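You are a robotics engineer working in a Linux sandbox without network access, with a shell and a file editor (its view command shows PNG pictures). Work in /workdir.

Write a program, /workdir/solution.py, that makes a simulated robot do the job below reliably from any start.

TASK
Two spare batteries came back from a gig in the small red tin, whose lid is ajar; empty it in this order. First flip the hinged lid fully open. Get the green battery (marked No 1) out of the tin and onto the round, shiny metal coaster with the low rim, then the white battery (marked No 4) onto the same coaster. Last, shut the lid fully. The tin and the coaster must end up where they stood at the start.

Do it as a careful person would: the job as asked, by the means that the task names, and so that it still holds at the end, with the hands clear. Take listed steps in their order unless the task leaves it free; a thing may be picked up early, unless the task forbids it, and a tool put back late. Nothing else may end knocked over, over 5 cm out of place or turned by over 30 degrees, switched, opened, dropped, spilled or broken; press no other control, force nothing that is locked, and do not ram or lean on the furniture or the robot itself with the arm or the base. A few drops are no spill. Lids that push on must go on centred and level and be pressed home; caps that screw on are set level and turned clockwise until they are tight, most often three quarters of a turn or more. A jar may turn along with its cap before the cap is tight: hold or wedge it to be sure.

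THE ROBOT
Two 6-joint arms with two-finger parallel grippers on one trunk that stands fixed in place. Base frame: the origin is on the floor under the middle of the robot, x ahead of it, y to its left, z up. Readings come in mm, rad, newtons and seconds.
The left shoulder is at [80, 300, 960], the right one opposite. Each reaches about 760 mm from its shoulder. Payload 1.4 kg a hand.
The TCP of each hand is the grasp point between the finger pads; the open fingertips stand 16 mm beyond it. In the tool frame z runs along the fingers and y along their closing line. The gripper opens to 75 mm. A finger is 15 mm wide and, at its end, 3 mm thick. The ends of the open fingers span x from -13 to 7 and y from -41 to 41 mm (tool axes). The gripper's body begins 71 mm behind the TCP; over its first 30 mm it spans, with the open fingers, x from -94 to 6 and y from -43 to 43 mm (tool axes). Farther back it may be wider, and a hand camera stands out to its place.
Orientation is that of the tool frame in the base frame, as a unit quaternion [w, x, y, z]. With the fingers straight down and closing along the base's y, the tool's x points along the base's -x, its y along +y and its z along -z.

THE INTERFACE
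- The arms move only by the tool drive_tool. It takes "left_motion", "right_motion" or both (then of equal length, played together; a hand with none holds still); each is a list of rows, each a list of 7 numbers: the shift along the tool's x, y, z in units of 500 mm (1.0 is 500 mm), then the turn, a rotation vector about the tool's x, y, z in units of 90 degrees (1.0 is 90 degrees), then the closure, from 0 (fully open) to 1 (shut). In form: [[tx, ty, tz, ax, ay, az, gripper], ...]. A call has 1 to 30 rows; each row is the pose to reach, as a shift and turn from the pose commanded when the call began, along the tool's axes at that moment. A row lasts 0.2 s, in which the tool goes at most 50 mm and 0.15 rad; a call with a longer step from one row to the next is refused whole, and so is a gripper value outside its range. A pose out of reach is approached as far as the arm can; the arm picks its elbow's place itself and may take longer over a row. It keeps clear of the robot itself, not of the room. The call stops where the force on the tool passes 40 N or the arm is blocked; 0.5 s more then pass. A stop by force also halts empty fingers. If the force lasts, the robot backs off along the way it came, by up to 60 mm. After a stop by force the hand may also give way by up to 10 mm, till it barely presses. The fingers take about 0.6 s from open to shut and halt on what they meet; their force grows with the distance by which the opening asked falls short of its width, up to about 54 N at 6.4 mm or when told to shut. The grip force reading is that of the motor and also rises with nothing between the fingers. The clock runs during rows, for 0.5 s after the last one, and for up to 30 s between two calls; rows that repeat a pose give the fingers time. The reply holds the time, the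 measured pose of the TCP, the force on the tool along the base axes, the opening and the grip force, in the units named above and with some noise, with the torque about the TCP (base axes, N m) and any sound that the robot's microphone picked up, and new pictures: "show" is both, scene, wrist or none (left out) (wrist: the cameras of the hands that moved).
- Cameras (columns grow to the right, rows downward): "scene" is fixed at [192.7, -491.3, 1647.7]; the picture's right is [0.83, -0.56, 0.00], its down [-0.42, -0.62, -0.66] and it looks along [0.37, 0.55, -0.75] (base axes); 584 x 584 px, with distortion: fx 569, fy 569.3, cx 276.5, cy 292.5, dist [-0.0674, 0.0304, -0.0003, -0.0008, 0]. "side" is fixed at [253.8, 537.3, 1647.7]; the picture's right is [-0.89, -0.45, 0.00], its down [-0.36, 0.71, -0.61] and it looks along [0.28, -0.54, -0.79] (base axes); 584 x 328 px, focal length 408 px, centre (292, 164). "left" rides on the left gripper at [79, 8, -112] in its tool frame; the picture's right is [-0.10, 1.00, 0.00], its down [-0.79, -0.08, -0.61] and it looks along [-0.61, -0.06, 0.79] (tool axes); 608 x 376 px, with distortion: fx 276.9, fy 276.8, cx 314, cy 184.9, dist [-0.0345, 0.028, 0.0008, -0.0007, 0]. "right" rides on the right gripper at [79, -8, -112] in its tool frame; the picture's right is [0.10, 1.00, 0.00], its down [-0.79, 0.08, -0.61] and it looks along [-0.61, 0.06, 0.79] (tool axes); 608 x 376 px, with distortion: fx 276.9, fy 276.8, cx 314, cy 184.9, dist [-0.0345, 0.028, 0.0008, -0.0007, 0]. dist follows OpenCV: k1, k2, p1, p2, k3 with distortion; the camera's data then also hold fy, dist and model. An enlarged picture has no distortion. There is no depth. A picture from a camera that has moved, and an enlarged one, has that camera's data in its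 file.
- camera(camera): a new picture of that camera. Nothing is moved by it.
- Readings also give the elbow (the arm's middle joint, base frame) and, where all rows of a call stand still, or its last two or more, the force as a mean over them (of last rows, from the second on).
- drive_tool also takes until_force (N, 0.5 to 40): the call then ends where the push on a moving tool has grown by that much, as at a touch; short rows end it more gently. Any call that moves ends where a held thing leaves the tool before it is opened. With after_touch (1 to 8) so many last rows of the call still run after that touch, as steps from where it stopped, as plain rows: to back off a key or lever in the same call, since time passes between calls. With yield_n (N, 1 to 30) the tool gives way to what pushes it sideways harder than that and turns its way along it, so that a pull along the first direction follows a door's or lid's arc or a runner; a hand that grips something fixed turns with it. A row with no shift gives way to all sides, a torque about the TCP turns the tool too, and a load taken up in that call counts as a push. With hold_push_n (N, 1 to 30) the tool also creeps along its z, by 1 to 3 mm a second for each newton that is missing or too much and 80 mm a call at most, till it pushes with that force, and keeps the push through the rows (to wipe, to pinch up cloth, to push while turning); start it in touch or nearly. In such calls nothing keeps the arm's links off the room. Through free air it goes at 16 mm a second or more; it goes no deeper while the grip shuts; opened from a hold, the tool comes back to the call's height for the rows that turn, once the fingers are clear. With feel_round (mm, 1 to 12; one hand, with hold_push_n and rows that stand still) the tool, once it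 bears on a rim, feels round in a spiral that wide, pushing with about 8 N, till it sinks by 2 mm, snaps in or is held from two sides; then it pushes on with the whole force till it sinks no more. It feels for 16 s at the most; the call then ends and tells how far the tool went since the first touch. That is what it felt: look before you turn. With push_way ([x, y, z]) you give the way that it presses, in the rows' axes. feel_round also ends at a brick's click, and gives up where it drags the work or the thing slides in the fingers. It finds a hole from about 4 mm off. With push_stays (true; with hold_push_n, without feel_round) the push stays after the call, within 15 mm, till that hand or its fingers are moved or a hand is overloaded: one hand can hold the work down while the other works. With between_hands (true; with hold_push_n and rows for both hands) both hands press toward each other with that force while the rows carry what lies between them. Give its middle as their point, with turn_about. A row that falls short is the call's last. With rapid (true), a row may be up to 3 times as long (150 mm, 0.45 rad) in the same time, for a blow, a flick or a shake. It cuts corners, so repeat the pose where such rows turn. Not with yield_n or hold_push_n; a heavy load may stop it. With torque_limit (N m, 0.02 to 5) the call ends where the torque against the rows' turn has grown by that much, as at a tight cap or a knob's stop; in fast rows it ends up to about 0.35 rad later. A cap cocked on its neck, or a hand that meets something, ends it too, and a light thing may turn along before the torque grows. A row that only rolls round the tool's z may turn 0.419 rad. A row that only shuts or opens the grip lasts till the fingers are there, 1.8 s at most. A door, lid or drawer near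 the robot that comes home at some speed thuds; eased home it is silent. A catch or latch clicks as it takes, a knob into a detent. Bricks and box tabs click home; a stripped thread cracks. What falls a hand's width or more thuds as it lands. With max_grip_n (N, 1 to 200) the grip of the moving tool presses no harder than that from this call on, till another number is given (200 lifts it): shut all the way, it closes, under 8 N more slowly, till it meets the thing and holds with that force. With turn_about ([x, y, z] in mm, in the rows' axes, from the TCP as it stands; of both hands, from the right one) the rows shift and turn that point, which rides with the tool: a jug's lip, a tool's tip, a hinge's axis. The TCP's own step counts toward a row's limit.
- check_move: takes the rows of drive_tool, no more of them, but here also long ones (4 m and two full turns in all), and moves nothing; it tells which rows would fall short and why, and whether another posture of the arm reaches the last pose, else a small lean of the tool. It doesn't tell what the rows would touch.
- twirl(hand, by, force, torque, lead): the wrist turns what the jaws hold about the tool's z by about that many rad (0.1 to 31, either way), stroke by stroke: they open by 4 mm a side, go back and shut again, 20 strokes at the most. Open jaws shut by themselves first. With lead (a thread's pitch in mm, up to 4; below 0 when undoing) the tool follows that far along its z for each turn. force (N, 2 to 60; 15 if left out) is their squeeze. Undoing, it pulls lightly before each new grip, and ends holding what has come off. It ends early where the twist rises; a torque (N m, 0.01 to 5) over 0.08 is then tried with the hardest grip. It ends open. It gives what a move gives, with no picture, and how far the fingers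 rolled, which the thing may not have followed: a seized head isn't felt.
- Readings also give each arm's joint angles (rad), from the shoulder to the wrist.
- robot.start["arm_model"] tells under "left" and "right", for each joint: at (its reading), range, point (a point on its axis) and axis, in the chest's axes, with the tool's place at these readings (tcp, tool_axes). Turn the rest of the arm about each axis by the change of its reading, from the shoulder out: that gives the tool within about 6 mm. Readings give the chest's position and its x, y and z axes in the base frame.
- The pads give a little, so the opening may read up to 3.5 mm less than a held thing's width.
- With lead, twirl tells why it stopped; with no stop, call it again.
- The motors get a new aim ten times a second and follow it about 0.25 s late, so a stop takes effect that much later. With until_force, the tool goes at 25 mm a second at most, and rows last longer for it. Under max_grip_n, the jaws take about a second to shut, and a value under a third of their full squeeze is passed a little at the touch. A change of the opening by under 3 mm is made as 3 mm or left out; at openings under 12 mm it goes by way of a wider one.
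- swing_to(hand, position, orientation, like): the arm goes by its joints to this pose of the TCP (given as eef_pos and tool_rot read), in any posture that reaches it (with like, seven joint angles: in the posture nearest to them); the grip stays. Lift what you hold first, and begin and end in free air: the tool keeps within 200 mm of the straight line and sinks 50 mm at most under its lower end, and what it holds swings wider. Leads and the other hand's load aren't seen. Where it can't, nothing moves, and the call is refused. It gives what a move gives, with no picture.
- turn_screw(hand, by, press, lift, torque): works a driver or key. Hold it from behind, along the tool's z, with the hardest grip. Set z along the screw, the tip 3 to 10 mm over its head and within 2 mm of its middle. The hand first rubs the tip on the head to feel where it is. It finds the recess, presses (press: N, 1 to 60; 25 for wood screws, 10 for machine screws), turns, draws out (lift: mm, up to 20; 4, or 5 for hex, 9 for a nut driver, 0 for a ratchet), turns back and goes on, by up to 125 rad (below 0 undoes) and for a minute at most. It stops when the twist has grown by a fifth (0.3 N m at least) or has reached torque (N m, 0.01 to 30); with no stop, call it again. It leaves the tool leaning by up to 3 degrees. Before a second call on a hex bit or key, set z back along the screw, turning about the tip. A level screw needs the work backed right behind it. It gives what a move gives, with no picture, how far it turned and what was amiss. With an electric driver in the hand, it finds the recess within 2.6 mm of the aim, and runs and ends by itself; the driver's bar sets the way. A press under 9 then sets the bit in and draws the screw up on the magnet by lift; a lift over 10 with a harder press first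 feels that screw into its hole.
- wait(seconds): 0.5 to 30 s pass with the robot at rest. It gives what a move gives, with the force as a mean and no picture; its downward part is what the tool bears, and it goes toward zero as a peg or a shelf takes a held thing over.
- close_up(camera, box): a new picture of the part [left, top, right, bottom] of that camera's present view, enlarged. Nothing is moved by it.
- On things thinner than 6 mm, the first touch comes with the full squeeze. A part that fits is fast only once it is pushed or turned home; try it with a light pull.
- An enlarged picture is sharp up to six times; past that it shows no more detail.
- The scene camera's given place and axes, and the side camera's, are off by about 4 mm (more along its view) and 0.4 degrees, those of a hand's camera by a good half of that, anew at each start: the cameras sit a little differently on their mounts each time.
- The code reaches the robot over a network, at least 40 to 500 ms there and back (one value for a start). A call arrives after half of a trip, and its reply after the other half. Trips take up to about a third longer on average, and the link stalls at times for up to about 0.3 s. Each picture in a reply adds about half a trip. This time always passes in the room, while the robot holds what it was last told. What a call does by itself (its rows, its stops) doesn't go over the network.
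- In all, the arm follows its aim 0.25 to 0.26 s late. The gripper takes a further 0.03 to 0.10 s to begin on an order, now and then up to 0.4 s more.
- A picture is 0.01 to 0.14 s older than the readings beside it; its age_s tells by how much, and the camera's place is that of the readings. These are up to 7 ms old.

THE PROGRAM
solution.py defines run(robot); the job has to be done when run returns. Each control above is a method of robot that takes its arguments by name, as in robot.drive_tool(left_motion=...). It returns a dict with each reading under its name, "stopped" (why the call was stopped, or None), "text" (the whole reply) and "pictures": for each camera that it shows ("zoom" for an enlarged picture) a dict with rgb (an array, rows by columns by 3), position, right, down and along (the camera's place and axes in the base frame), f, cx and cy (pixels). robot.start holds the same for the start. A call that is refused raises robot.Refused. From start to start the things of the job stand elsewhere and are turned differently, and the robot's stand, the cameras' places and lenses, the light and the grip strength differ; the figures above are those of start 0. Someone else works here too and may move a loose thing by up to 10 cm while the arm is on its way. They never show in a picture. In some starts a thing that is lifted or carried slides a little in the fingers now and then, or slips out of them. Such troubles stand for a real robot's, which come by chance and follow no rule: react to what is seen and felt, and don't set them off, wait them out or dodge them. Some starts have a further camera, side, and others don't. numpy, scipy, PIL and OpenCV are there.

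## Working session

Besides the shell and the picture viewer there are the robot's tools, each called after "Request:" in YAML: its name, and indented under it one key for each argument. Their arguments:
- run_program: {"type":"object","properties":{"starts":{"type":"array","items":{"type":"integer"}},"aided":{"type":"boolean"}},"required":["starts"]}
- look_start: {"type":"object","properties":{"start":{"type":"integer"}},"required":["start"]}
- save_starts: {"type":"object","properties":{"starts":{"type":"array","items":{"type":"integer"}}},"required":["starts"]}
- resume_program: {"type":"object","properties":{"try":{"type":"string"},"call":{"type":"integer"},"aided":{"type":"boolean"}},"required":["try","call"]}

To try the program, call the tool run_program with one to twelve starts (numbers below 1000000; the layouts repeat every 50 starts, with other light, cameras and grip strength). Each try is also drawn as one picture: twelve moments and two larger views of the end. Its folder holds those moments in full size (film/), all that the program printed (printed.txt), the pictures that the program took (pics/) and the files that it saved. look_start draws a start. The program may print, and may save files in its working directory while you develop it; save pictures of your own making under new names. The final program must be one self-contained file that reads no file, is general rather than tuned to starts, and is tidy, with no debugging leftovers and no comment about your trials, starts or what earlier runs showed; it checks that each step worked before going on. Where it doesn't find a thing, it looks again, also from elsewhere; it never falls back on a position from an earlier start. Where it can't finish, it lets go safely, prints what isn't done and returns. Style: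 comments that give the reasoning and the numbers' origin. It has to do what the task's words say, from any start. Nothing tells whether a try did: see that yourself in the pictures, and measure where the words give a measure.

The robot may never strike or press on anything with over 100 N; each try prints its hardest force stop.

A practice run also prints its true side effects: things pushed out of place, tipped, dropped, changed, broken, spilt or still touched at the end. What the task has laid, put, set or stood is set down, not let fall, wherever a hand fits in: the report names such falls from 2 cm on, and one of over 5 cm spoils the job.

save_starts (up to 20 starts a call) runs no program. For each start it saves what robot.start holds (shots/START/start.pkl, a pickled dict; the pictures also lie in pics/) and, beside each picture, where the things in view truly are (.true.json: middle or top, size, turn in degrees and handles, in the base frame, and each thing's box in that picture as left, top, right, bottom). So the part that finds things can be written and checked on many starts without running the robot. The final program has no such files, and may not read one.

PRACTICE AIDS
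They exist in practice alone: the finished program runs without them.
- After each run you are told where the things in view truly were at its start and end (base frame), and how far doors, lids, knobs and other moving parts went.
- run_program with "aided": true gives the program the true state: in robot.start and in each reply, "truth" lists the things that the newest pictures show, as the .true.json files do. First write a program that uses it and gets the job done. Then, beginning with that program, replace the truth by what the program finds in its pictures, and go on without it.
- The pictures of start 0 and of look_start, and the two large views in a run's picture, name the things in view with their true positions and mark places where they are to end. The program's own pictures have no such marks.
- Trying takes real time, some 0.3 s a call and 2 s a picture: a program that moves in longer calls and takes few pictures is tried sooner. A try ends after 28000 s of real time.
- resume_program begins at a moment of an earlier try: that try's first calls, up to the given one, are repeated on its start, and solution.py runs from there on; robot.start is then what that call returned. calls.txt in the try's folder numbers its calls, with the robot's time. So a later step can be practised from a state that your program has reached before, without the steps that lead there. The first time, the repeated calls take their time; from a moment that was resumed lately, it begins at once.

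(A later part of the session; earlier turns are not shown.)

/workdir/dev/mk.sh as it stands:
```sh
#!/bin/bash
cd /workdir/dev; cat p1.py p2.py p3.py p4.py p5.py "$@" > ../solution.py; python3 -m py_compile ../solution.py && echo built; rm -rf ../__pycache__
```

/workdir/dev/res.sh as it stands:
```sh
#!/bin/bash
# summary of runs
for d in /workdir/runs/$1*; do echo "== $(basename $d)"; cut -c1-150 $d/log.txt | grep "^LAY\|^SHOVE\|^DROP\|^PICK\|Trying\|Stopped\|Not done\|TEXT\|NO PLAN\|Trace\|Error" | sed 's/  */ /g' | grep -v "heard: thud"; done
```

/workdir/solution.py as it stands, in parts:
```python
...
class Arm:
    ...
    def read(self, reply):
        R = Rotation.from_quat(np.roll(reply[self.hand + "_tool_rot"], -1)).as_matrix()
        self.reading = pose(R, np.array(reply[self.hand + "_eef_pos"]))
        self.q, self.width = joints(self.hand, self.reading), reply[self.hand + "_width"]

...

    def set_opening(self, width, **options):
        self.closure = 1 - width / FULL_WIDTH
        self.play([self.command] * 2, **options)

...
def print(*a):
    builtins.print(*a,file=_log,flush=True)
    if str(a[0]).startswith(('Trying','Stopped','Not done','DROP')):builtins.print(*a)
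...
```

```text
truly, at the start (base frame, mm): pick tin lid middle [571.0, 101.0, 971.0], turned to 29.6 degrees (shut 0.0, open 115.0); rechargeable battery middle [558.0, 110.0, 942.0], turned -90.0 degrees; metal coaster middle [546.0, -39.0, 937.0], turned -25.0 degrees; rechargeable battery middle [583.0, 90.0, 942.0], turned -90.0 degrees; clear key middle [570.0, 369.0, 946.0], slid to -0.0 (shut 0.0, open 2.0); keypad full stop key middle [570.0, 388.0, 946.0], slid to -0.0 (shut 0.0, open 2.0); keypad zero key middle [570.0, 416.0, 946.0], slid to -0.0 (shut 0.0, open 2.0); keypad enter key middle [590.0, 369.0, 947.0], slid to -0.0 (shut 0.0, open 2.0); keypad three key middle [590.0, 388.0, 947.0], slid to -0.0 (shut 0.0, open 2.0); right arrow key middle [570.0, 449.0, 946.0], slid to -0.0 (shut 0.0, open 2.0); keypad two key middle [590.0, 406.0, 947.0], slid to -0.0 (shut 0.0, open 2.0); keypad one key middle [590.0, 425.0, 947.0], slid to -0.0 (shut 0.0, open 2.0); down arrow key middle [570.0, 468.0, 946.0], slid to -0.0 (shut 0.0, open 2.0); keypad equals key middle [611.0, 369.0, 948.0], slid to -0.0 (shut 0.0, open 2.0); keypad six key middle [611.0, 388.0, 948.0], slid to -0.0 (shut 0.0, open 2.0); left arrow key middle [570.0, 486.0, 946.0], slid to -0.0 (shut 0.0, open 2.0)
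truly, at the end (base frame, mm): pick tin lid middle [566.0, 97.0, 954.0], turned to -0.0 degrees (shut 0.0, open 115.0); rechargeable battery middle [547.0, -26.0, 948.0], turned -125.0 degrees; metal coaster middle [546.0, -39.0, 937.0], turned -25.0 degrees; rechargeable battery middle [535.0, -57.0, 948.0], turned -125.0 degrees; clear key middle [570.0, 369.0, 946.0], slid to -0.0 (shut 0.0, open 2.0); keypad full stop key middle [570.0, 388.0, 946.0], slid to -0.0 (shut 0.0, open 2.0); keypad zero key middle [570.0, 416.0, 946.0], slid to -0.0 (shut 0.0, open 2.0); keypad enter key middle [590.0, 369.0, 947.0], slid to -0.0 (shut 0.0, open 2.0); keypad three key middle [590.0, 388.0, 947.0], slid to -0.0 (shut 0.0, open 2.0); keypad two key middle [590.0, 406.0, 947.0], slid to -0.0 (shut 0.0, open 2.0); right arrow key middle [570.0, 449.0, 946.0], slid to -0.0 (shut 0.0, open 2.0); keypad equals key middle [611.0, 369.0, 948.0], slid to -0.0 (shut 0.0, open 2.0); keypad one key middle [590.0, 425.0, 947.0], slid to -0.0 (shut 0.0, open 2.0); keypad six key middle [611.0, 388.0, 948.0], slid to -0.0 (shut 0.0, open 2.0); down arrow key middle [570.0, 468.0, 946.0], slid to -0.0 (shut 0.0, open 2.0); keypad five key middle [611.0, 406.0, 948.0], slid to -0.0 (shut 0.0, open 2.0)
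truly, parts that move: pick tin lid turns from 0 (shut) to 115 (open) degrees: 29.6 at the start, -0 to 115 on the way, -0 at the end; clear key slides from 0 (shut) to 2 (open) mm: -0 at the start, -0 to -0 on the way, -0 at the end; keypad full stop key slides from 0 (shut) to 2 (open) mm: -0 at the start, -0 to -0 on the way, -0 at the end; keypad zero key slides from 0 (shut) to 2 (open) mm: -0 at the start, -0 to -0 on the way, -0 at the end; keypad enter key slides from 0 (shut) to 2 (open) mm: -0 at the start, -0 to -0 on the way, -0 at the end; keypad three key slides from 0 (shut) to 2 (open) mm: -0 at the start, -0 to -0 on the way, -0 at the end; right arrow key slides from 0 (shut) to 2 (open) mm: -0 at the start, -0 to -0 on the way, -0 at the end; keypad two key slides from 0 (shut) to 2 (open) mm: -0 at the start, -0 to -0 on the way, -0 at the end

start 620: the program ran to its end; ended at 248 s after 116 calls; force stops 0; side effects: none; picture: runs/059_start620/film.png
truly, at the start (base frame, mm): pick tin lid middle [571.0, 51.0, 971.0], turned to 29.6 degrees (shut 0.0, open 115.0); rechargeable battery middle [558.0, 60.0, 942.0], turned -90.0 degrees; metal coaster middle [637.0, -72.0, 937.0], turned 113.0 degrees; rechargeable battery middle [583.0, 40.0, 942.0], turned -90.0 degrees; clear key middle [570.0, 319.0, 946.0], slid to -0.0 (shut 0.0, open 2.0); keypad full stop key middle [570.0, 338.0, 946.0], slid to -0.0 (shut 0.0, open 2.0); keypad zero key middle [570.0, 366.0, 946.0], slid to -0.0 (shut 0.0, open 2.0); right arrow key middle [570.0, 399.0, 946.0], slid to -0.0 (shut 0.0, open 2.0); keypad enter key middle [590.0, 319.0, 947.0], slid to -0.0 (shut 0.0, open 2.0); keypad three key middle [590.0, 338.0,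 947.0], slid to -0.0 (shut 0.0, open 2.0); down arrow key middle [570.0, 418.0, 946.0], slid to -0.0 (shut 0.0, open 2.0); keypad two key middle [590.0, 356.0, 947.0], slid to -0.0 (shut 0.0, open 2.0); keypad one key middle [590.0, 375.0, 947.0], slid to -0.0 (shut 0.0, open 2.0); left arrow key middle [570.0, 436.0, 946.0], slid to -0.0 (shut 0.0, open 2.0); keypad equals key middle [611.0, 319.0, 948.0], slid to -0.0 (shut 0.0, open 2.0); keypad six key middle [611.0, 338.0, 948.0], slid to -0.0 (shut 0.0, open 2.0)
truly, at the end (base frame, mm): pick tin lid middle [567.0, 46.0, 954.0], turned to -0.0 degrees (shut 0.0, open 115.0); rechargeable battery middle [641.0, -84.0, 948.0], turned -69.0 degrees; metal coaster middle [637.0, -72.0, 937.0], turned 113.0 degrees; rechargeable battery middle [630.0, -56.0, 948.0], turned -69.0 degrees; clear key middle [570.0, 319.0, 946.0], slid to -0.0 (shut 0.0, open 2.0); keypad full stop key middle [570.0, 338.0, 946.0], slid to -0.0 (shut 0.0, open 2.0); keypad zero key middle [570.0, 366.0, 946.0], slid to -0.0 (shut 0.0, open 2.0); right arrow key middle [570.0, 399.0, 946.0], slid to -0.0 (shut 0.0, open 2.0); keypad enter key middle [590.0, 319.0, 947.0], slid to -0.0 (shut 0.0, open 2.0); keypad three key middle [590.0, 338.0, 947.0], slid to -0.0 (shut 0.0, open 2.0); keypad two key middle [590.0, 356.0, 947.0], slid to -0.0 (shut 0.0, open 2.0); down arrow key middle [570.0, 418.0, 946.0], slid to -0.0 (shut 0.0, open 2.0); keypad one key middle [590.0, 375.0, 947.0], slid to -0.0 (shut 0.0, open 2.0); left arrow key middle [570.0, 436.0, 946.0], slid to -0.0 (shut 0.0, open 2.0); keypad equals key middle [611.0, 319.0, 948.0], slid to -0.0 (shut 0.0, open 2.0); keypad six key middle [611.0, 338.0, 948.0], slid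 to -0.0 (shut 0.0, open 2.0)
truly, parts that move: pick tin lid turns from 0 (shut) to 115 (open) degrees: 29.6 at the start, -0 to 113.7 on the way, -0 at the end; clear key slides from 0 (shut) to 2 (open) mm: -0 at the start, -0 to -0 on the way, -0 at the end; keypad full stop key slides from 0 (shut) to 2 (open) mm: -0 at the start, -0 to -0 on the way, -0 at the end; keypad zero key slides from 0 (shut) to 2 (open) mm: -0 at the start, -0 to -0 on the way, -0 at the end; right arrow key slides from 0 (shut) to 2 (open) mm: -0 at the start, -0 to -0 on the way, -0 at the end; keypad enter key slides from 0 (shut) to 2 (open) mm: -0 at the start, -0 to -0 on the way, -0 at the end; keypad three key slides from 0 (shut) to 2 (open) mm: -0 at the start, -0 to -0 on the way, -0 at the end; down arrow key slides from 0 (shut) to 2 (open) mm: -0 at the start, -0 to -0 on the way, -0 at the end

start 622: the program ran to its end; ended at 278 s after 119 calls; force stops 0; side effects: none; picture: runs/059_start622/film.png
truly, at the start (base frame, mm): pick tin lid middle [521.0, 101.0, 971.0], turned to 29.6 degrees (shut 0.0, open 115.0); rechargeable battery middle [508.0, 110.0, 942.0], turned -90.0 degrees; metal coaster middle [465.0, -43.0, 937.0], turned 122.0 degrees; rechargeable battery middle [533.0, 90.0, 942.0], turned -90.0 degrees; desk up key middle [382.0, -546.0, 887.0], slid to -0.0 (shut 0.0, open 2.0); desk down key middle [382.0, -572.0, 887.0], slid to -0.0 (shut 0.0, open 2.0); clear key middle [520.0, 369.0, 946.0], slid to -0.0 (shut 0.0, open 2.0); keypad full stop key middle [520.0, 388.0, 946.0], slid to -0.0 (shut 0.0, open 2.0); keypad zero key middle [520.0, 416.0, 946.0], slid to -0.0 (shut 0.0, open 2.0); right arrow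 key middle [520.0, 449.0, 946.0], slid to -0.0 (shut 0.0, open 2.0); down arrow key middle [520.0, 468.0, 946.0], slid to -0.0 (shut 0.0, open 2.0); keypad enter key middle [540.0, 369.0, 947.0], slid to -0.0 (shut 0.0, open 2.0); keypad three key middle [540.0, 388.0, 947.0], slid to -0.0 (shut 0.0, open 2.0); keypad two key middle [540.0, 406.0, 947.0], slid to -0.0 (shut 0.0, open 2.0); left arrow key middle [520.0, 486.0, 946.0], slid to -0.0 (shut 0.0, open 2.0); keypad one key middle [540.0, 425.0, 947.0], slid to -0.0 (shut 0.0, open 2.0)
truly, at the end (base frame, mm): pick tin lid middle [517.0, 97.0, 954.0], turned to -0.0 degrees (shut 0.0, open 115.0); rechargeable battery middle [468.0, -33.0, 948.0], turned -131.0 degrees; metal coaster middle [465.0, -43.0, 937.0], turned 122.0 degrees; rechargeable battery middle [454.0, -59.0, 948.0], turned -130.0 degrees; clear key middle [520.0, 369.0, 946.0], slid to -0.0 (shut 0.0, open 2.0); keypad full stop key middle [520.0, 388.0, 946.0], slid to -0.0 (shut 0.0, open 2.0); keypad zero key middle [520.0, 416.0, 946.0], slid to -0.0 (shut 0.0, open 2.0); right arrow key middle [520.0, 449.0, 946.0], slid to -0.0 (shut 0.0, open 2.0); keypad enter key middle [540.0, 369.0, 947.0], slid to -0.0 (shut 0.0, open 2.0); keypad three key middle [540.0, 388.0, 947.0], slid to -0.0 (shut 0.0, open 2.0); down arrow key middle [520.0, 468.0, 946.0], slid to -0.0 (shut 0.0, open 2.0); keypad two key middle [540.0, 406.0, 947.0], slid to -0.0 (shut 0.0, open 2.0); keypad one key middle [540.0, 425.0, 947.0], slid to -0.0 (shut 0.0, open 2.0); desk up key middle [382.0, -546.0, 887.0], slid to -0.0 (shut 0.0, open 2.0); left arrow key middle [520.0, 486.0, 946.0], slid to -0.0 (shut 0.0, open 2.0); up arrow key middle [540.0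, 468.0, 947.0], slid to -0.0 (shut 0.0, open 2.0)
truly, parts that move: pick tin lid turns from 0 (shut) to 115 (open) degrees: 29.6 at the start, -0 to 114.9 on the way, -0 at the end; desk up key slides from 0 (shut) to 2 (open) mm: -0 at the start, -0 to -0 on the way, -0 at the end; desk down key slides from 0 (shut) to 2 (open) mm: -0 at the start, -0 to -0 on the way, -0 at the end; clear key slides from 0 (shut) to 2 (open) mm: -0 at the start, -0 to -0 on the way, -0 at the end; keypad full stop key slides from 0 (shut) to 2 (open) mm: -0 at the start, -0 to -0 on the way, -0 at the end; keypad zero key slides from 0 (shut) to 2 (open) mm: -0 at the start, -0 to -0 on the way, -0 at the end; right arrow key slides from 0 (shut) to 2 (open) mm: -0 at the start, -0 to -0 on the way, -0 at the end; down arrow key slides from 0 (shut) to 2 (open) mm: -0 at the start, -0 to -0 on the way, -0 at the end

start 624: the program ran to its end; ended at 254 s after 113 calls; force stops 0; side effects: none; picture: runs/059_start624/film.png
truly, at the start (base frame, mm): pick tin lid middle [571.0, 51.0, 971.0], turned to 29.6 degrees (shut 0.0, open 115.0); rechargeable battery middle [558.0, 60.0, 942.0], turned -90.0 degrees; metal coaster middle [528.0, -96.0, 937.0], turned -156.0 degrees; rechargeable battery middle [583.0, 40.0, 942.0], turned -90.0 degrees; clear key middle [570.0, 319.0, 946.0], slid to -0.0 (shut 0.0, open 2.0); keypad full stop key middle [570.0, 338.0, 946.0], slid to -0.0 (shut 0.0, open 2.0); keypad zero key middle [570.0, 366.0, 946.0], slid to -0.0 (shut 0.0, open 2.0); right arrow key middle [570.0, 399.0, 946.0], slid to -0.0 (shut 0.0, open 2.0); keypad enter key middle [590.0, 319.0, 947.0], slid to -0.0 (shut 0.0, open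 2.0); keypad three key middle [590.0, 338.0, 947.0], slid to -0.0 (shut 0.0, open 2.0); down arrow key middle [570.0, 418.0, 946.0], slid to -0.0 (shut 0.0, open 2.0); keypad two key middle [590.0, 356.0, 947.0], slid to -0.0 (shut 0.0, open 2.0); keypad one key middle [590.0, 375.0, 947.0], slid to -0.0 (shut 0.0, open 2.0); left arrow key middle [570.0, 436.0, 946.0], slid to -0.0 (shut 0.0, open 2.0); keypad equals key middle [611.0, 319.0, 948.0], slid to -0.0 (shut 0.0, open 2.0); keypad six key middle [611.0, 338.0, 948.0], slid to -0.0 (shut 0.0, open 2.0)
truly, at the end (base frame, mm): pick tin lid middle [567.0, 47.0, 954.0], turned to -0.0 degrees (shut 0.0, open 115.0); rechargeable battery middle [531.0, -84.0, 948.0], turned -130.0 degrees; metal coaster middle [528.0, -96.0, 937.0], turned -156.0 degrees; rechargeable battery middle [510.0, -106.0, 948.0], turned -130.0 degrees; clear key middle [570.0, 319.0, 946.0], slid to -0.0 (shut 0.0, open 2.0); keypad full stop key middle [570.0, 338.0, 946.0], slid to -0.0 (shut 0.0, open 2.0); keypad zero key middle [570.0, 366.0, 946.0], slid to -0.0 (shut 0.0, open 2.0); right arrow key middle [570.0, 399.0, 946.0], slid to -0.0 (shut 0.0, open 2.0); keypad enter key middle [590.0, 319.0, 947.0], slid to -0.0 (shut 0.0, open 2.0); keypad three key middle [590.0, 338.0, 947.0], slid to -0.0 (shut 0.0, open 2.0); keypad two key middle [590.0, 356.0, 947.0], slid to -0.0 (shut 0.0, open 2.0); down arrow key middle [570.0, 418.0, 946.0], slid to -0.0 (shut 0.0, open 2.0); keypad one key middle [590.0, 375.0, 947.0], slid to -0.0 (shut 0.0, open 2.0); left arrow key middle [570.0, 436.0, 946.0], slid to -0.0 (shut 0.0, open 2.0); keypad equals key middle [611.0, 319.0, 948.0], slid to -0.0 (shut 0.0, open 2.0);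 keypad six key middle [611.0, 338.0, 948.0], slid to -0.0 (shut 0.0, open 2.0)
truly, parts that move: pick tin lid turns from 0 (shut) to 115 (open) degrees: 29.6 at the start, -0 to 113.5 on the way, -0 at the end; clear key slides from 0 (shut) to 2 (open) mm: -0 at the start, -0 to -0 on the way, -0 at the end; keypad full stop key slides from 0 (shut) to 2 (open) mm: -0 at the start, -0 to -0 on the way, -0 at the end; keypad zero key slides from 0 (shut) to 2 (open) mm: -0 at the start, -0 to -0 on the way, -0 at the end; right arrow key slides from 0 (shut) to 2 (open) mm: -0 at the start, -0 to -0 on the way, -0 at the end; keypad enter key slides from 0 (shut) to 2 (open) mm: -0 at the start, -0 to -0 on the way, -0 at the end; keypad three key slides from 0 (shut) to 2 (open) mm: -0 at the start, -0 to -0 on the way, -0 at the end; down arrow key slides from 0 (shut) to 2 (open) mm: -0 at the start, -0 to -0 on the way, -0 at the end

start 627: the program ran to its end; ended at 412 s after 190 calls; force stops 0; side effects: none; picture: runs/059_start627/film.png
truly, at the start (base frame, mm): pick tin lid middle [571.0, 101.0, 971.0], turned to 29.6 degrees (shut 0.0, open 115.0); rechargeable battery middle [558.0, 110.0, 942.0], turned -90.0 degrees; metal coaster middle [635.0, -40.0, 937.0], turned 17.0 degrees; rechargeable battery middle [583.0, 90.0, 942.0], turned -90.0 degrees; clear key middle [570.0, 369.0, 946.0], slid to -0.0 (shut 0.0, open 2.0); keypad full stop key middle [570.0, 388.0, 946.0], slid to -0.0 (shut 0.0, open 2.0); keypad zero key middle [570.0, 416.0, 946.0], slid to -0.0 (shut 0.0, open 2.0); keypad enter key middle [590.0, 369.0, 947.0], slid to -0.0 (shut 0.0, open 2.0); keypad three key middle [590.0, 388.0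, 947.0], slid to -0.0 (shut 0.0, open 2.0); right arrow key middle [570.0, 449.0, 946.0], slid to -0.0 (shut 0.0, open 2.0); keypad two key middle [590.0, 406.0, 947.0], slid to -0.0 (shut 0.0, open 2.0); keypad one key middle [590.0, 425.0, 947.0], slid to -0.0 (shut 0.0, open 2.0); down arrow key middle [570.0, 468.0, 946.0], slid to -0.0 (shut 0.0, open 2.0); keypad equals key middle [611.0, 369.0, 948.0], slid to -0.0 (shut 0.0, open 2.0); keypad six key middle [611.0, 388.0, 948.0], slid to -0.0 (shut 0.0, open 2.0); left arrow key middle [570.0, 486.0, 946.0], slid to -0.0 (shut 0.0, open 2.0)
truly, at the end (base frame, mm): pick tin lid middle [567.0, 97.0, 954.0], turned to -0.0 degrees (shut 0.0, open 115.0); rechargeable battery middle [620.0, -34.0, 948.0], turned -66.0 degrees; metal coaster middle [635.0, -40.0, 937.0], turned 17.0 degrees; rechargeable battery middle [642.0, -61.0, 948.0], turned -66.0 degrees; clear key middle [570.0, 369.0, 946.0], slid to -0.0 (shut 0.0, open 2.0); keypad full stop key middle [570.0, 388.0, 946.0], slid to -0.0 (shut 0.0, open 2.0); keypad zero key middle [570.0, 416.0, 946.0], slid to -0.0 (shut 0.0, open 2.0); keypad enter key middle [590.0, 369.0, 947.0], slid to -0.0 (shut 0.0, open 2.0); keypad three key middle [590.0, 388.0, 947.0], slid to -0.0 (shut 0.0, open 2.0); keypad two key middle [590.0, 406.0, 947.0], slid to -0.0 (shut 0.0, open 2.0); right arrow key middle [570.0, 449.0, 946.0], slid to -0.0 (shut 0.0, open 2.0); keypad one key middle [590.0, 425.0, 947.0], slid to -0.0 (shut 0.0, open 2.0); keypad equals key middle [611.0, 369.0, 948.0], slid to -0.0 (shut 0.0, open 2.0); down arrow key middle [570.0, 468.0, 946.0], slid to -0.0 (shut 0.0, open 2.0); keypad six key middle [611.0, 388.0, 948.0], slid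 to -0.0 (shut 0.0, open 2.0); desk up key middle [432.0, -546.0, 887.0], slid to -0.0 (shut 0.0, open 2.0)
truly, parts that move: pick tin lid turns from 0 (shut) to 115 (open) degrees: 29.6 at the start, -0 to 114.1 on the way, -0 at the end; clear key slides from 0 (shut) to 2 (open) mm: -0 at the start, -0 to -0 on the way, -0 at the end; keypad full stop key slides from 0 (shut) to 2 (open) mm: -0 at the start, -0 to -0 on the way, -0 at the end; keypad zero key slides from 0 (shut) to 2 (open) mm: -0 at the start, -0 to -0 on the way, -0 at the end; keypad enter key slides from 0 (shut) to 2 (open) mm: -0 at the start, -0 to -0 on the way, -0 at the end; keypad three key slides from 0 (shut) to 2 (open) mm: -0 at the start, -0 to -0 on the way, -0 at the end; right arrow key slides from 0 (shut) to 2 (open) mm: -0 at the start, -0 to -0 on the way, -0 at the end; keypad two key slides from 0 (shut) to 2 (open) mm: -0 at the start, -0 to -0 on the way, -0 at the end

start 628: the program ran to its end; ended at 277 s after 114 calls; force stops 0; side effects: none; picture: runs/059_start628/film.png
truly, at the start (base frame, mm): pick tin lid middle [471.0, 51.0, 971.0], turned to 29.6 degrees (shut 0.0, open 115.0); rechargeable battery middle [458.0, 60.0, 942.0], turned -90.0 degrees; metal coaster middle [461.0, -78.0, 937.0], turned -54.0 degrees; rechargeable battery middle [483.0, 40.0, 942.0], turned -90.0 degrees; clear key middle [470.0, 319.0, 946.0], slid to -0.0 (shut 0.0, open 2.0); keypad full stop key middle [470.0, 338.0, 946.0], slid to -0.0 (shut 0.0, open 2.0); keypad zero key middle [470.0, 366.0, 946.0], slid to -0.0 (shut 0.0, open 2.0); keypad enter key middle [490.0, 319.0, 947.0], slid to -0.0 (shut 0.0, open 2.0); keypad three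 key middle [490.0, 338.0, 947.0], slid to -0.0 (shut 0.0, open 2.0); keypad two key middle [490.0, 356.0, 947.0], slid to -0.0 (shut 0.0, open 2.0); keypad one key middle [490.0, 375.0, 947.0], slid to -0.0 (shut 0.0, open 2.0); desk up key middle [332.0, -596.0, 887.0], slid to -0.0 (shut 0.0, open 2.0); keypad equals key middle [511.0, 319.0, 948.0], slid to -0.0 (shut 0.0, open 2.0); keypad six key middle [511.0, 338.0, 948.0], slid to -0.0 (shut 0.0, open 2.0); keypad five key middle [511.0, 356.0, 948.0], slid to -0.0 (shut 0.0, open 2.0); keypad four key middle [511.0, 375.0, 948.0], slid to -0.0 (shut 0.0, open 2.0)
truly, at the end (base frame, mm): pick tin lid middle [468.0, 47.0, 954.0], turned to -0.0 degrees (shut 0.0, open 115.0); rechargeable battery middle [468.0, -69.0, 948.0], turned -133.0 degrees; metal coaster middle [461.0, -78.0, 937.0], turned -54.0 degrees; rechargeable battery middle [447.0, -91.0, 948.0], turned -133.0 degrees; clear key middle [470.0, 319.0, 946.0], slid to -0.0 (shut 0.0, open 2.0); keypad full stop key middle [470.0, 338.0, 946.0], slid to -0.0 (shut 0.0, open 2.0); keypad zero key middle [470.0, 366.0, 946.0], slid to -0.0 (shut 0.0, open 2.0); keypad enter key middle [490.0, 319.0, 947.0], slid to -0.0 (shut 0.0, open 2.0); keypad three key middle [490.0, 338.0, 947.0], slid to -0.0 (shut 0.0, open 2.0); keypad two key middle [490.0, 356.0, 947.0], slid to -0.0 (shut 0.0, open 2.0); right arrow key middle [470.0, 399.0, 946.0], slid to -0.0 (shut 0.0, open 2.0); keypad one key middle [490.0, 375.0, 947.0], slid to -0.0 (shut 0.0, open 2.0); keypad equals key middle [511.0, 319.0, 948.0], slid to -0.0 (shut 0.0, open 2.0); down arrow key middle [470.0, 418.0, 946.0], slid to -0.0 (shut 0.0, open 2.0); keypad six key middle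 [511.0, 338.0, 948.0], slid to -0.0 (shut 0.0, open 2.0); keypad five key middle [511.0, 356.0, 948.0], slid to -0.0 (shut 0.0, open 2.0)
truly, parts that move: pick tin lid turns from 0 (shut) to 115 (open) degrees: 29.6 at the start, -0 to 113.7 on the way, -0 at the end; clear key slides from 0 (shut) to 2 (open) mm: -0 at the start, -0 to -0 on the way, -0 at the end; keypad full stop key slides from 0 (shut) to 2 (open) mm: -0 at the start, -0 to -0 on the way, -0 at the end; keypad zero key slides from 0 (shut) to 2 (open) mm: -0 at the start, -0 to -0 on the way, -0 at the end; keypad enter key slides from 0 (shut) to 2 (open) mm: -0 at the start, -0 to -0 on the way, -0 at the end; keypad three key slides from 0 (shut) to 2 (open) mm: -0 at the start, -0 to -0 on the way, -0 at the end; keypad two key slides from 0 (shut) to 2 (open) mm: -0 at the start, -0 to -0 on the way, -0 at the end; keypad one key slides from 0 (shut) to 2 (open) mm: -0 at the start, -0 to -0 on the way, -0 at the end

start 629: the program ran to its end; ended at 264 s after 123 calls; force stops 0; side effects: none; picture: runs/059_start629/film.png
truly, at the start (base frame, mm): pick tin lid middle [521.0, 101.0, 971.0], turned to 29.6 degrees (shut 0.0, open 115.0); rechargeable battery middle [508.0, 110.0, 942.0], turned -90.0 degrees; metal coaster middle [470.0, -39.0, 937.0], turned -41.0 degrees; rechargeable battery middle [533.0, 90.0, 942.0], turned -90.0 degrees; desk up key middle [382.0, -546.0, 887.0], slid to -0.0 (shut 0.0, open 2.0); desk down key middle [382.0, -572.0, 887.0], slid to -0.0 (shut 0.0, open 2.0); clear key middle [520.0, 369.0, 946.0], slid to -0.0 (shut 0.0, open 2.0); keypad full stop key middle [520.0, 388.0, 946.0], slid to -0.0 (shut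 0.0, open 2.0); keypad zero key middle [520.0, 416.0, 946.0], slid to -0.0 (shut 0.0, open 2.0); right arrow key middle [520.0, 449.0, 946.0], slid to -0.0 (shut 0.0, open 2.0); down arrow key middle [520.0, 468.0, 946.0], slid to -0.0 (shut 0.0, open 2.0); keypad enter key middle [540.0, 369.0, 947.0], slid to -0.0 (shut 0.0, open 2.0); keypad three key middle [540.0, 388.0, 947.0], slid to -0.0 (shut 0.0, open 2.0); keypad two key middle [540.0, 406.0, 947.0], slid to -0.0 (shut 0.0, open 2.0); left arrow key middle [520.0, 486.0, 946.0], slid to -0.0 (shut 0.0, open 2.0); keypad one key middle [540.0, 425.0, 947.0], slid to -0.0 (shut 0.0, open 2.0)
truly, at the end (base frame, mm): pick tin lid middle [518.0, 97.0, 954.0], turned to -0.0 degrees (shut 0.0, open 115.0); rechargeable battery middle [456.0, -44.0, 948.0], turned -131.0 degrees; metal coaster middle [471.0, -38.0, 937.0], turned -42.0 degrees; rechargeable battery middle [475.0, -24.0, 948.0], turned -131.0 degrees; clear key middle [520.0, 369.0, 946.0], slid to -0.0 (shut 0.0, open 2.0); keypad full stop key middle [520.0, 388.0, 946.0], slid to -0.0 (shut 0.0, open 2.0); keypad zero key middle [520.0, 416.0, 946.0], slid to -0.0 (shut 0.0, open 2.0); right arrow key middle [520.0, 449.0, 946.0], slid to -0.0 (shut 0.0, open 2.0); keypad enter key middle [540.0, 369.0, 947.0], slid to -0.0 (shut 0.0, open 2.0); down arrow key middle [520.0, 468.0, 946.0], slid to -0.0 (shut 0.0, open 2.0); keypad three key middle [540.0, 388.0, 947.0], slid to -0.0 (shut 0.0, open 2.0); desk up key middle [382.0, -546.0, 887.0], slid to -0.0 (shut 0.0, open 2.0); keypad two key middle [540.0, 406.0, 947.0], slid to -0.0 (shut 0.0, open 2.0); keypad one key middle [540.0, 425.0, 947.0], slid to -0.0 (shut 0.0, open 2.0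); left arrow key middle [520.0, 486.0, 946.0], slid to -0.0 (shut 0.0, open 2.0); up arrow key middle [540.0, 468.0, 947.0], slid to -0.0 (shut 0.0, open 2.0)
truly, parts that move: pick tin lid turns from 0 (shut) to 115 (open) degrees: 29.6 at the start, -0 to 114.6 on the way, -0 at the end; desk up key slides from 0 (shut) to 2 (open) mm: -0 at the start, -0 to -0 on the way, -0 at the end; desk down key slides from 0 (shut) to 2 (open) mm: -0 at the start, -0 to -0 on the way, -0 at the end; clear key slides from 0 (shut) to 2 (open) mm: -0 at the start, -0 to -0 on the way, -0 at the end; keypad full stop key slides from 0 (shut) to 2 (open) mm: -0 at the start, -0 to -0 on the way, -0 at the end; keypad zero key slides from 0 (shut) to 2 (open) mm: -0 at the start, -0 to -0 on the way, -0 at the end; right arrow key slides from 0 (shut) to 2 (open) mm: -0 at the start, -0 to -0 on the way, -0 at the end; down arrow key slides from 0 (shut) to 2 (open) mm: -0 at the start, -0 to -0 on the way, -0 at the end

start 641: the program ran to its end; ended at 445 s after 175 calls; force stops 0; side effects: none; picture: runs/059_start641/film.png
truly, at the start (base frame, mm): pick tin lid middle [571.0, 151.0, 971.0], turned to 29.6 degrees (shut 0.0, open 115.0); rechargeable battery middle [558.0, 160.0, 942.0], turned -90.0 degrees; metal coaster middle [680.0, 24.0, 937.0], turned -125.0 degrees; rechargeable battery middle [583.0, 140.0, 942.0], turned -90.0 degrees; desk up key middle [432.0, -496.0, 887.0], slid to -0.0 (shut 0.0, open 2.0); clear key middle [570.0, 419.0, 946.0], slid to -0.0 (shut 0.0, open 2.0); keypad full stop key middle [570.0, 438.0, 946.0], slid to -0.0 (shut 0.0, open 2.0); pick tin middle [570.0, 150.0, 943.0], turned -40.0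 degrees; keypad enter key middle [590.0, 419.0, 947.0], slid to -0.0 (shut 0.0, open 2.0); keypad zero key middle [570.0, 466.0, 946.0], slid to -0.0 (shut 0.0, open 2.0); keypad three key middle [590.0, 438.0, 947.0], slid to -0.0 (shut 0.0, open 2.0); keypad two key middle [590.0, 456.0, 947.0], slid to -0.0 (shut 0.0, open 2.0); keypad equals key middle [611.0, 419.0, 948.0], slid to -0.0 (shut 0.0, open 2.0); mouse pad middle [635.0, -251.0, 934.0], turned -90.0 degrees; right arrow key middle [570.0, 499.0, 946.0], slid to -0.0 (shut 0.0, open 2.0); keypad one key middle [590.0, 475.0, 947.0], slid to -0.0 (shut 0.0, open 2.0)
truly, at the end (base frame, mm): pick tin lid middle [567.0, 147.0, 954.0], turned to -0.0 degrees (shut 0.0, open 115.0); rechargeable battery middle [669.0, 18.0, 948.0], turned -115.0 degrees; metal coaster middle [680.0, 24.0, 937.0], turned -125.0 degrees; rechargeable battery middle [679.0, 46.0, 948.0], turned -114.0 degrees; desk up key middle [432.0, -496.0, 887.0], slid to -0.0 (shut 0.0, open 2.0); clear key middle [570.0, 419.0, 946.0], slid to -0.0 (shut 0.0, open 2.0); keypad full stop key middle [570.0, 438.0, 946.0], slid to -0.0 (shut 0.0, open 2.0); pick tin middle [569.0, 150.0, 943.0], turned -39.0 degrees; keypad enter key middle [590.0, 419.0, 947.0], slid to -0.0 (shut 0.0, open 2.0); keypad zero key middle [570.0, 466.0, 946.0], slid to -0.0 (shut 0.0, open 2.0); keypad three key middle [590.0, 438.0, 947.0], slid to -0.0 (shut 0.0, open 2.0); keypad two key middle [590.0, 456.0, 947.0], slid to -0.0 (shut 0.0, open 2.0); keypad equals key middle [611.0, 419.0, 948.0], slid to -0.0 (shut 0.0, open 2.0); keypad six key middle [611.0, 438.0, 948.0], slid to -0.0 (shut 0.0, open 2.0); right arrow key middle [570.0, 499.0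, 946.0], slid to -0.0 (shut 0.0, open 2.0); keypad one key middle [590.0, 475.0, 947.0], slid to -0.0 (shut 0.0, open 2.0)
truly, parts that move: pick tin lid turns from 0 (shut) to 115 (open) degrees: 29.6 at the start, -0 to 115 on the way, -0 at the end; desk up key slides from 0 (shut) to 2 (open) mm: -0 at the start, -0 to -0 on the way, -0 at the end; clear key slides from 0 (shut) to 2 (open) mm: -0 at the start, -0 to -0 on the way, -0 at the end; keypad full stop key slides from 0 (shut) to 2 (open) mm: -0 at the start, -0 to -0 on the way, -0 at the end; keypad enter key slides from 0 (shut) to 2 (open) mm: -0 at the start, -0 to -0 on the way, -0 at the end; keypad zero key slides from 0 (shut) to 2 (open) mm: -0 at the start, -0 to -0 on the way, -0 at the end; keypad three key slides from 0 (shut) to 2 (open) mm: -0 at the start, -0 to -0 on the way, -0 at the end; keypad two key slides from 0 (shut) to 2 (open) mm: -0 at the start, -0 to -0 on the way, -0 at the end
```

```bash
cd /workdir/dev; ./res.sh 059_start627 | cut -c1-110;  ./res.sh 059_start641 | cut -c1-110; ./mk.sh; cp ../solution.py old/final_b.py; python3 -m pyflakes ../solution.py 2>&1 | head; awk 'length>120' ../solution.py | wc -l
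```

```text
== 059_start627
PICK green cost 6.6 w 20.0 at [558.1 111.7 951.1]
LAY green cost 2.6 at [548. 3.5 939.3] yaw -15 twist 0 slope 0
PICK green cost 2.1 w 32.0 at [534.9 7.1 948.2]
LAY green cost 1.4 at [626.3 -35.4 947.1] yaw 24 twist 0 slope -0
PICK white cost 2.8 w 24.0 at [591.7 88.4 950.4]
LAY white cost 1.8 at [550.5 -21. 939.3] yaw -15 twist 0 slope -0
PICK white cost 1.2 w 32.0 at [536.3 -15.2 948.4]
LAY white cost 3.0 at [645. -61. 948.4] yaw 24 twist 0 slope -3
== 059_start641
PICK green cost 7.0 w 20.0 at [551.5 162.3 950.7]
LAY green cost 1.9 at [544.9 37.8 938.9] yaw -15 twist 0 slope 0
PICK green cost 4.0 w 32.0 at [523.8 43.5 947.1]
LAY green cost 1.6 at [663.9 17.5 946.8] yaw -24 twist 0 slope 0
PICK white cost 2.9 w 20.0 at [575.7 138.5 950.7]
LAY white cost 1.9 at [544.2 36.2 938.9] yaw -15 twist 0 slope 0
PICK white cost 2.6 w 32.0 at [517.8 41.2 948.1]
LAY white cost 6.4 at [676. 44.4 949.2] yaw -24 twist 0 slope -6
built
python3.13: No module named pyflakes
0
```

View /workdir/runs/059_start641/film.png

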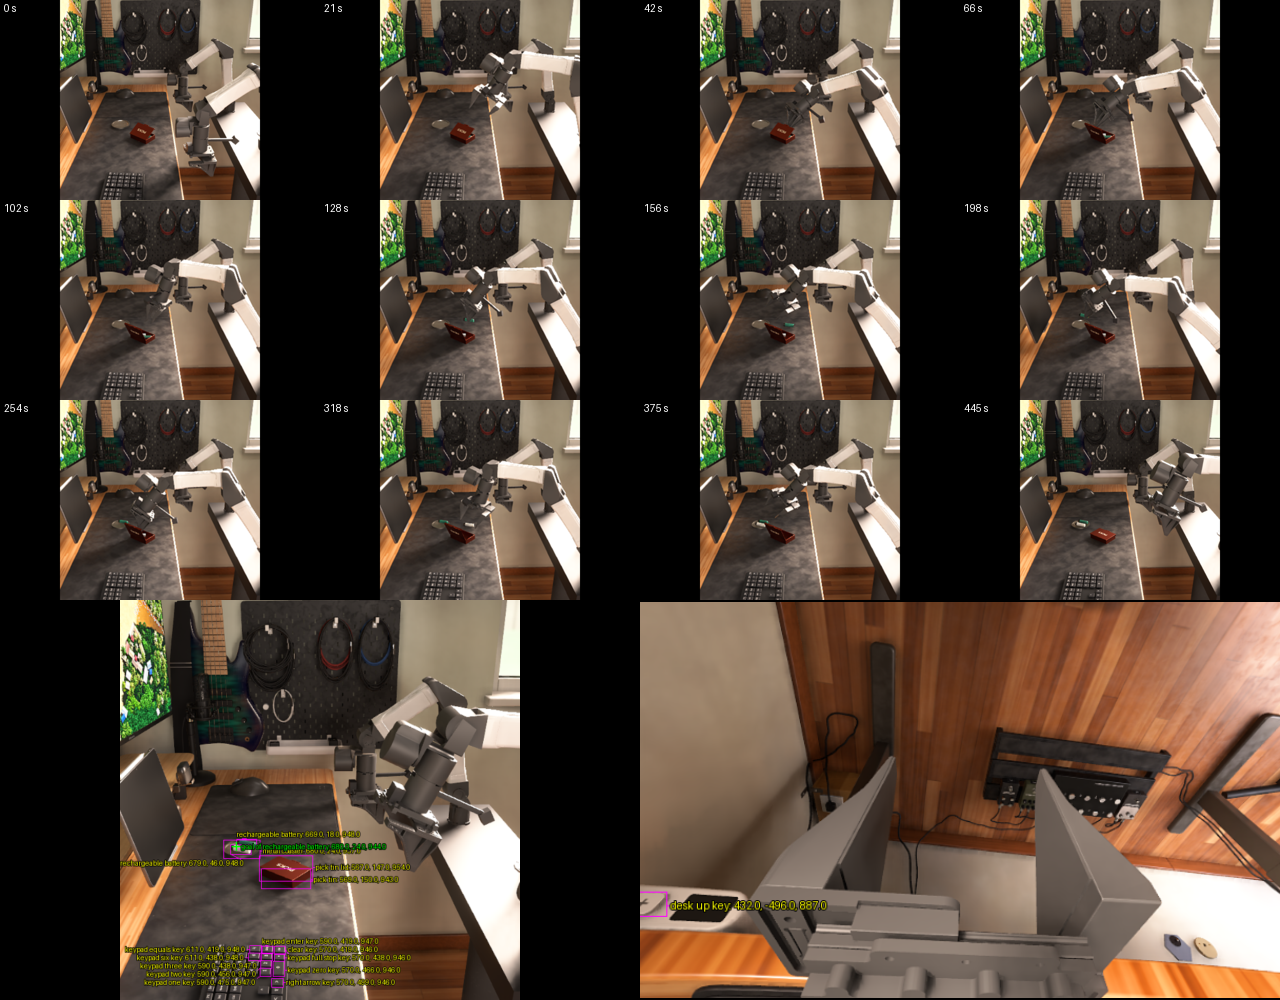

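```bash
cd /workdir; python3 - <<'EOF'
import ast,collections,re
s=open('solution.py').read();t=ast.parse(s)
c=collections.Counter(re.findall(r'[A-Za-z_]\w*',s))
names=set()
for n in ast.walk(t):
    if isinstance(n,(ast.FunctionDef,ast.ClassDef)):names.add(n.name)
    elif isinstance(n,ast.Name) and isinstance(n.ctx,ast.Store):names.add(n.id)
    elif isinstance(n,ast.alias):names.add(n.asname or n.name)
print('used once:',[k for k in names if c[k]==1])
for f in ast.walk(t):
    if isinstance(f,ast.FunctionDef):
        st={n.id for n in ast.walk(f) if isinstance(n,ast.Name) and isinstance(n.ctx,ast.Store)}|{a.arg for a in f.args.args}
        ld={n.id for n in ast.walk(f) if isinstance(n,ast.Name) and isinstance(n.ctx,ast.Load)}
        u=st-ld-{'_','self'}
        if u:print(f.name,u)
print(len(s.split('\n')),'lines;', 'open(' in s.replace('opening(',''), re.findall(r'(?i)\b(trial|start \d|debug|truth)\b',s))
EOF
```

```text
used once: ['run']
1829 lines; False []
```

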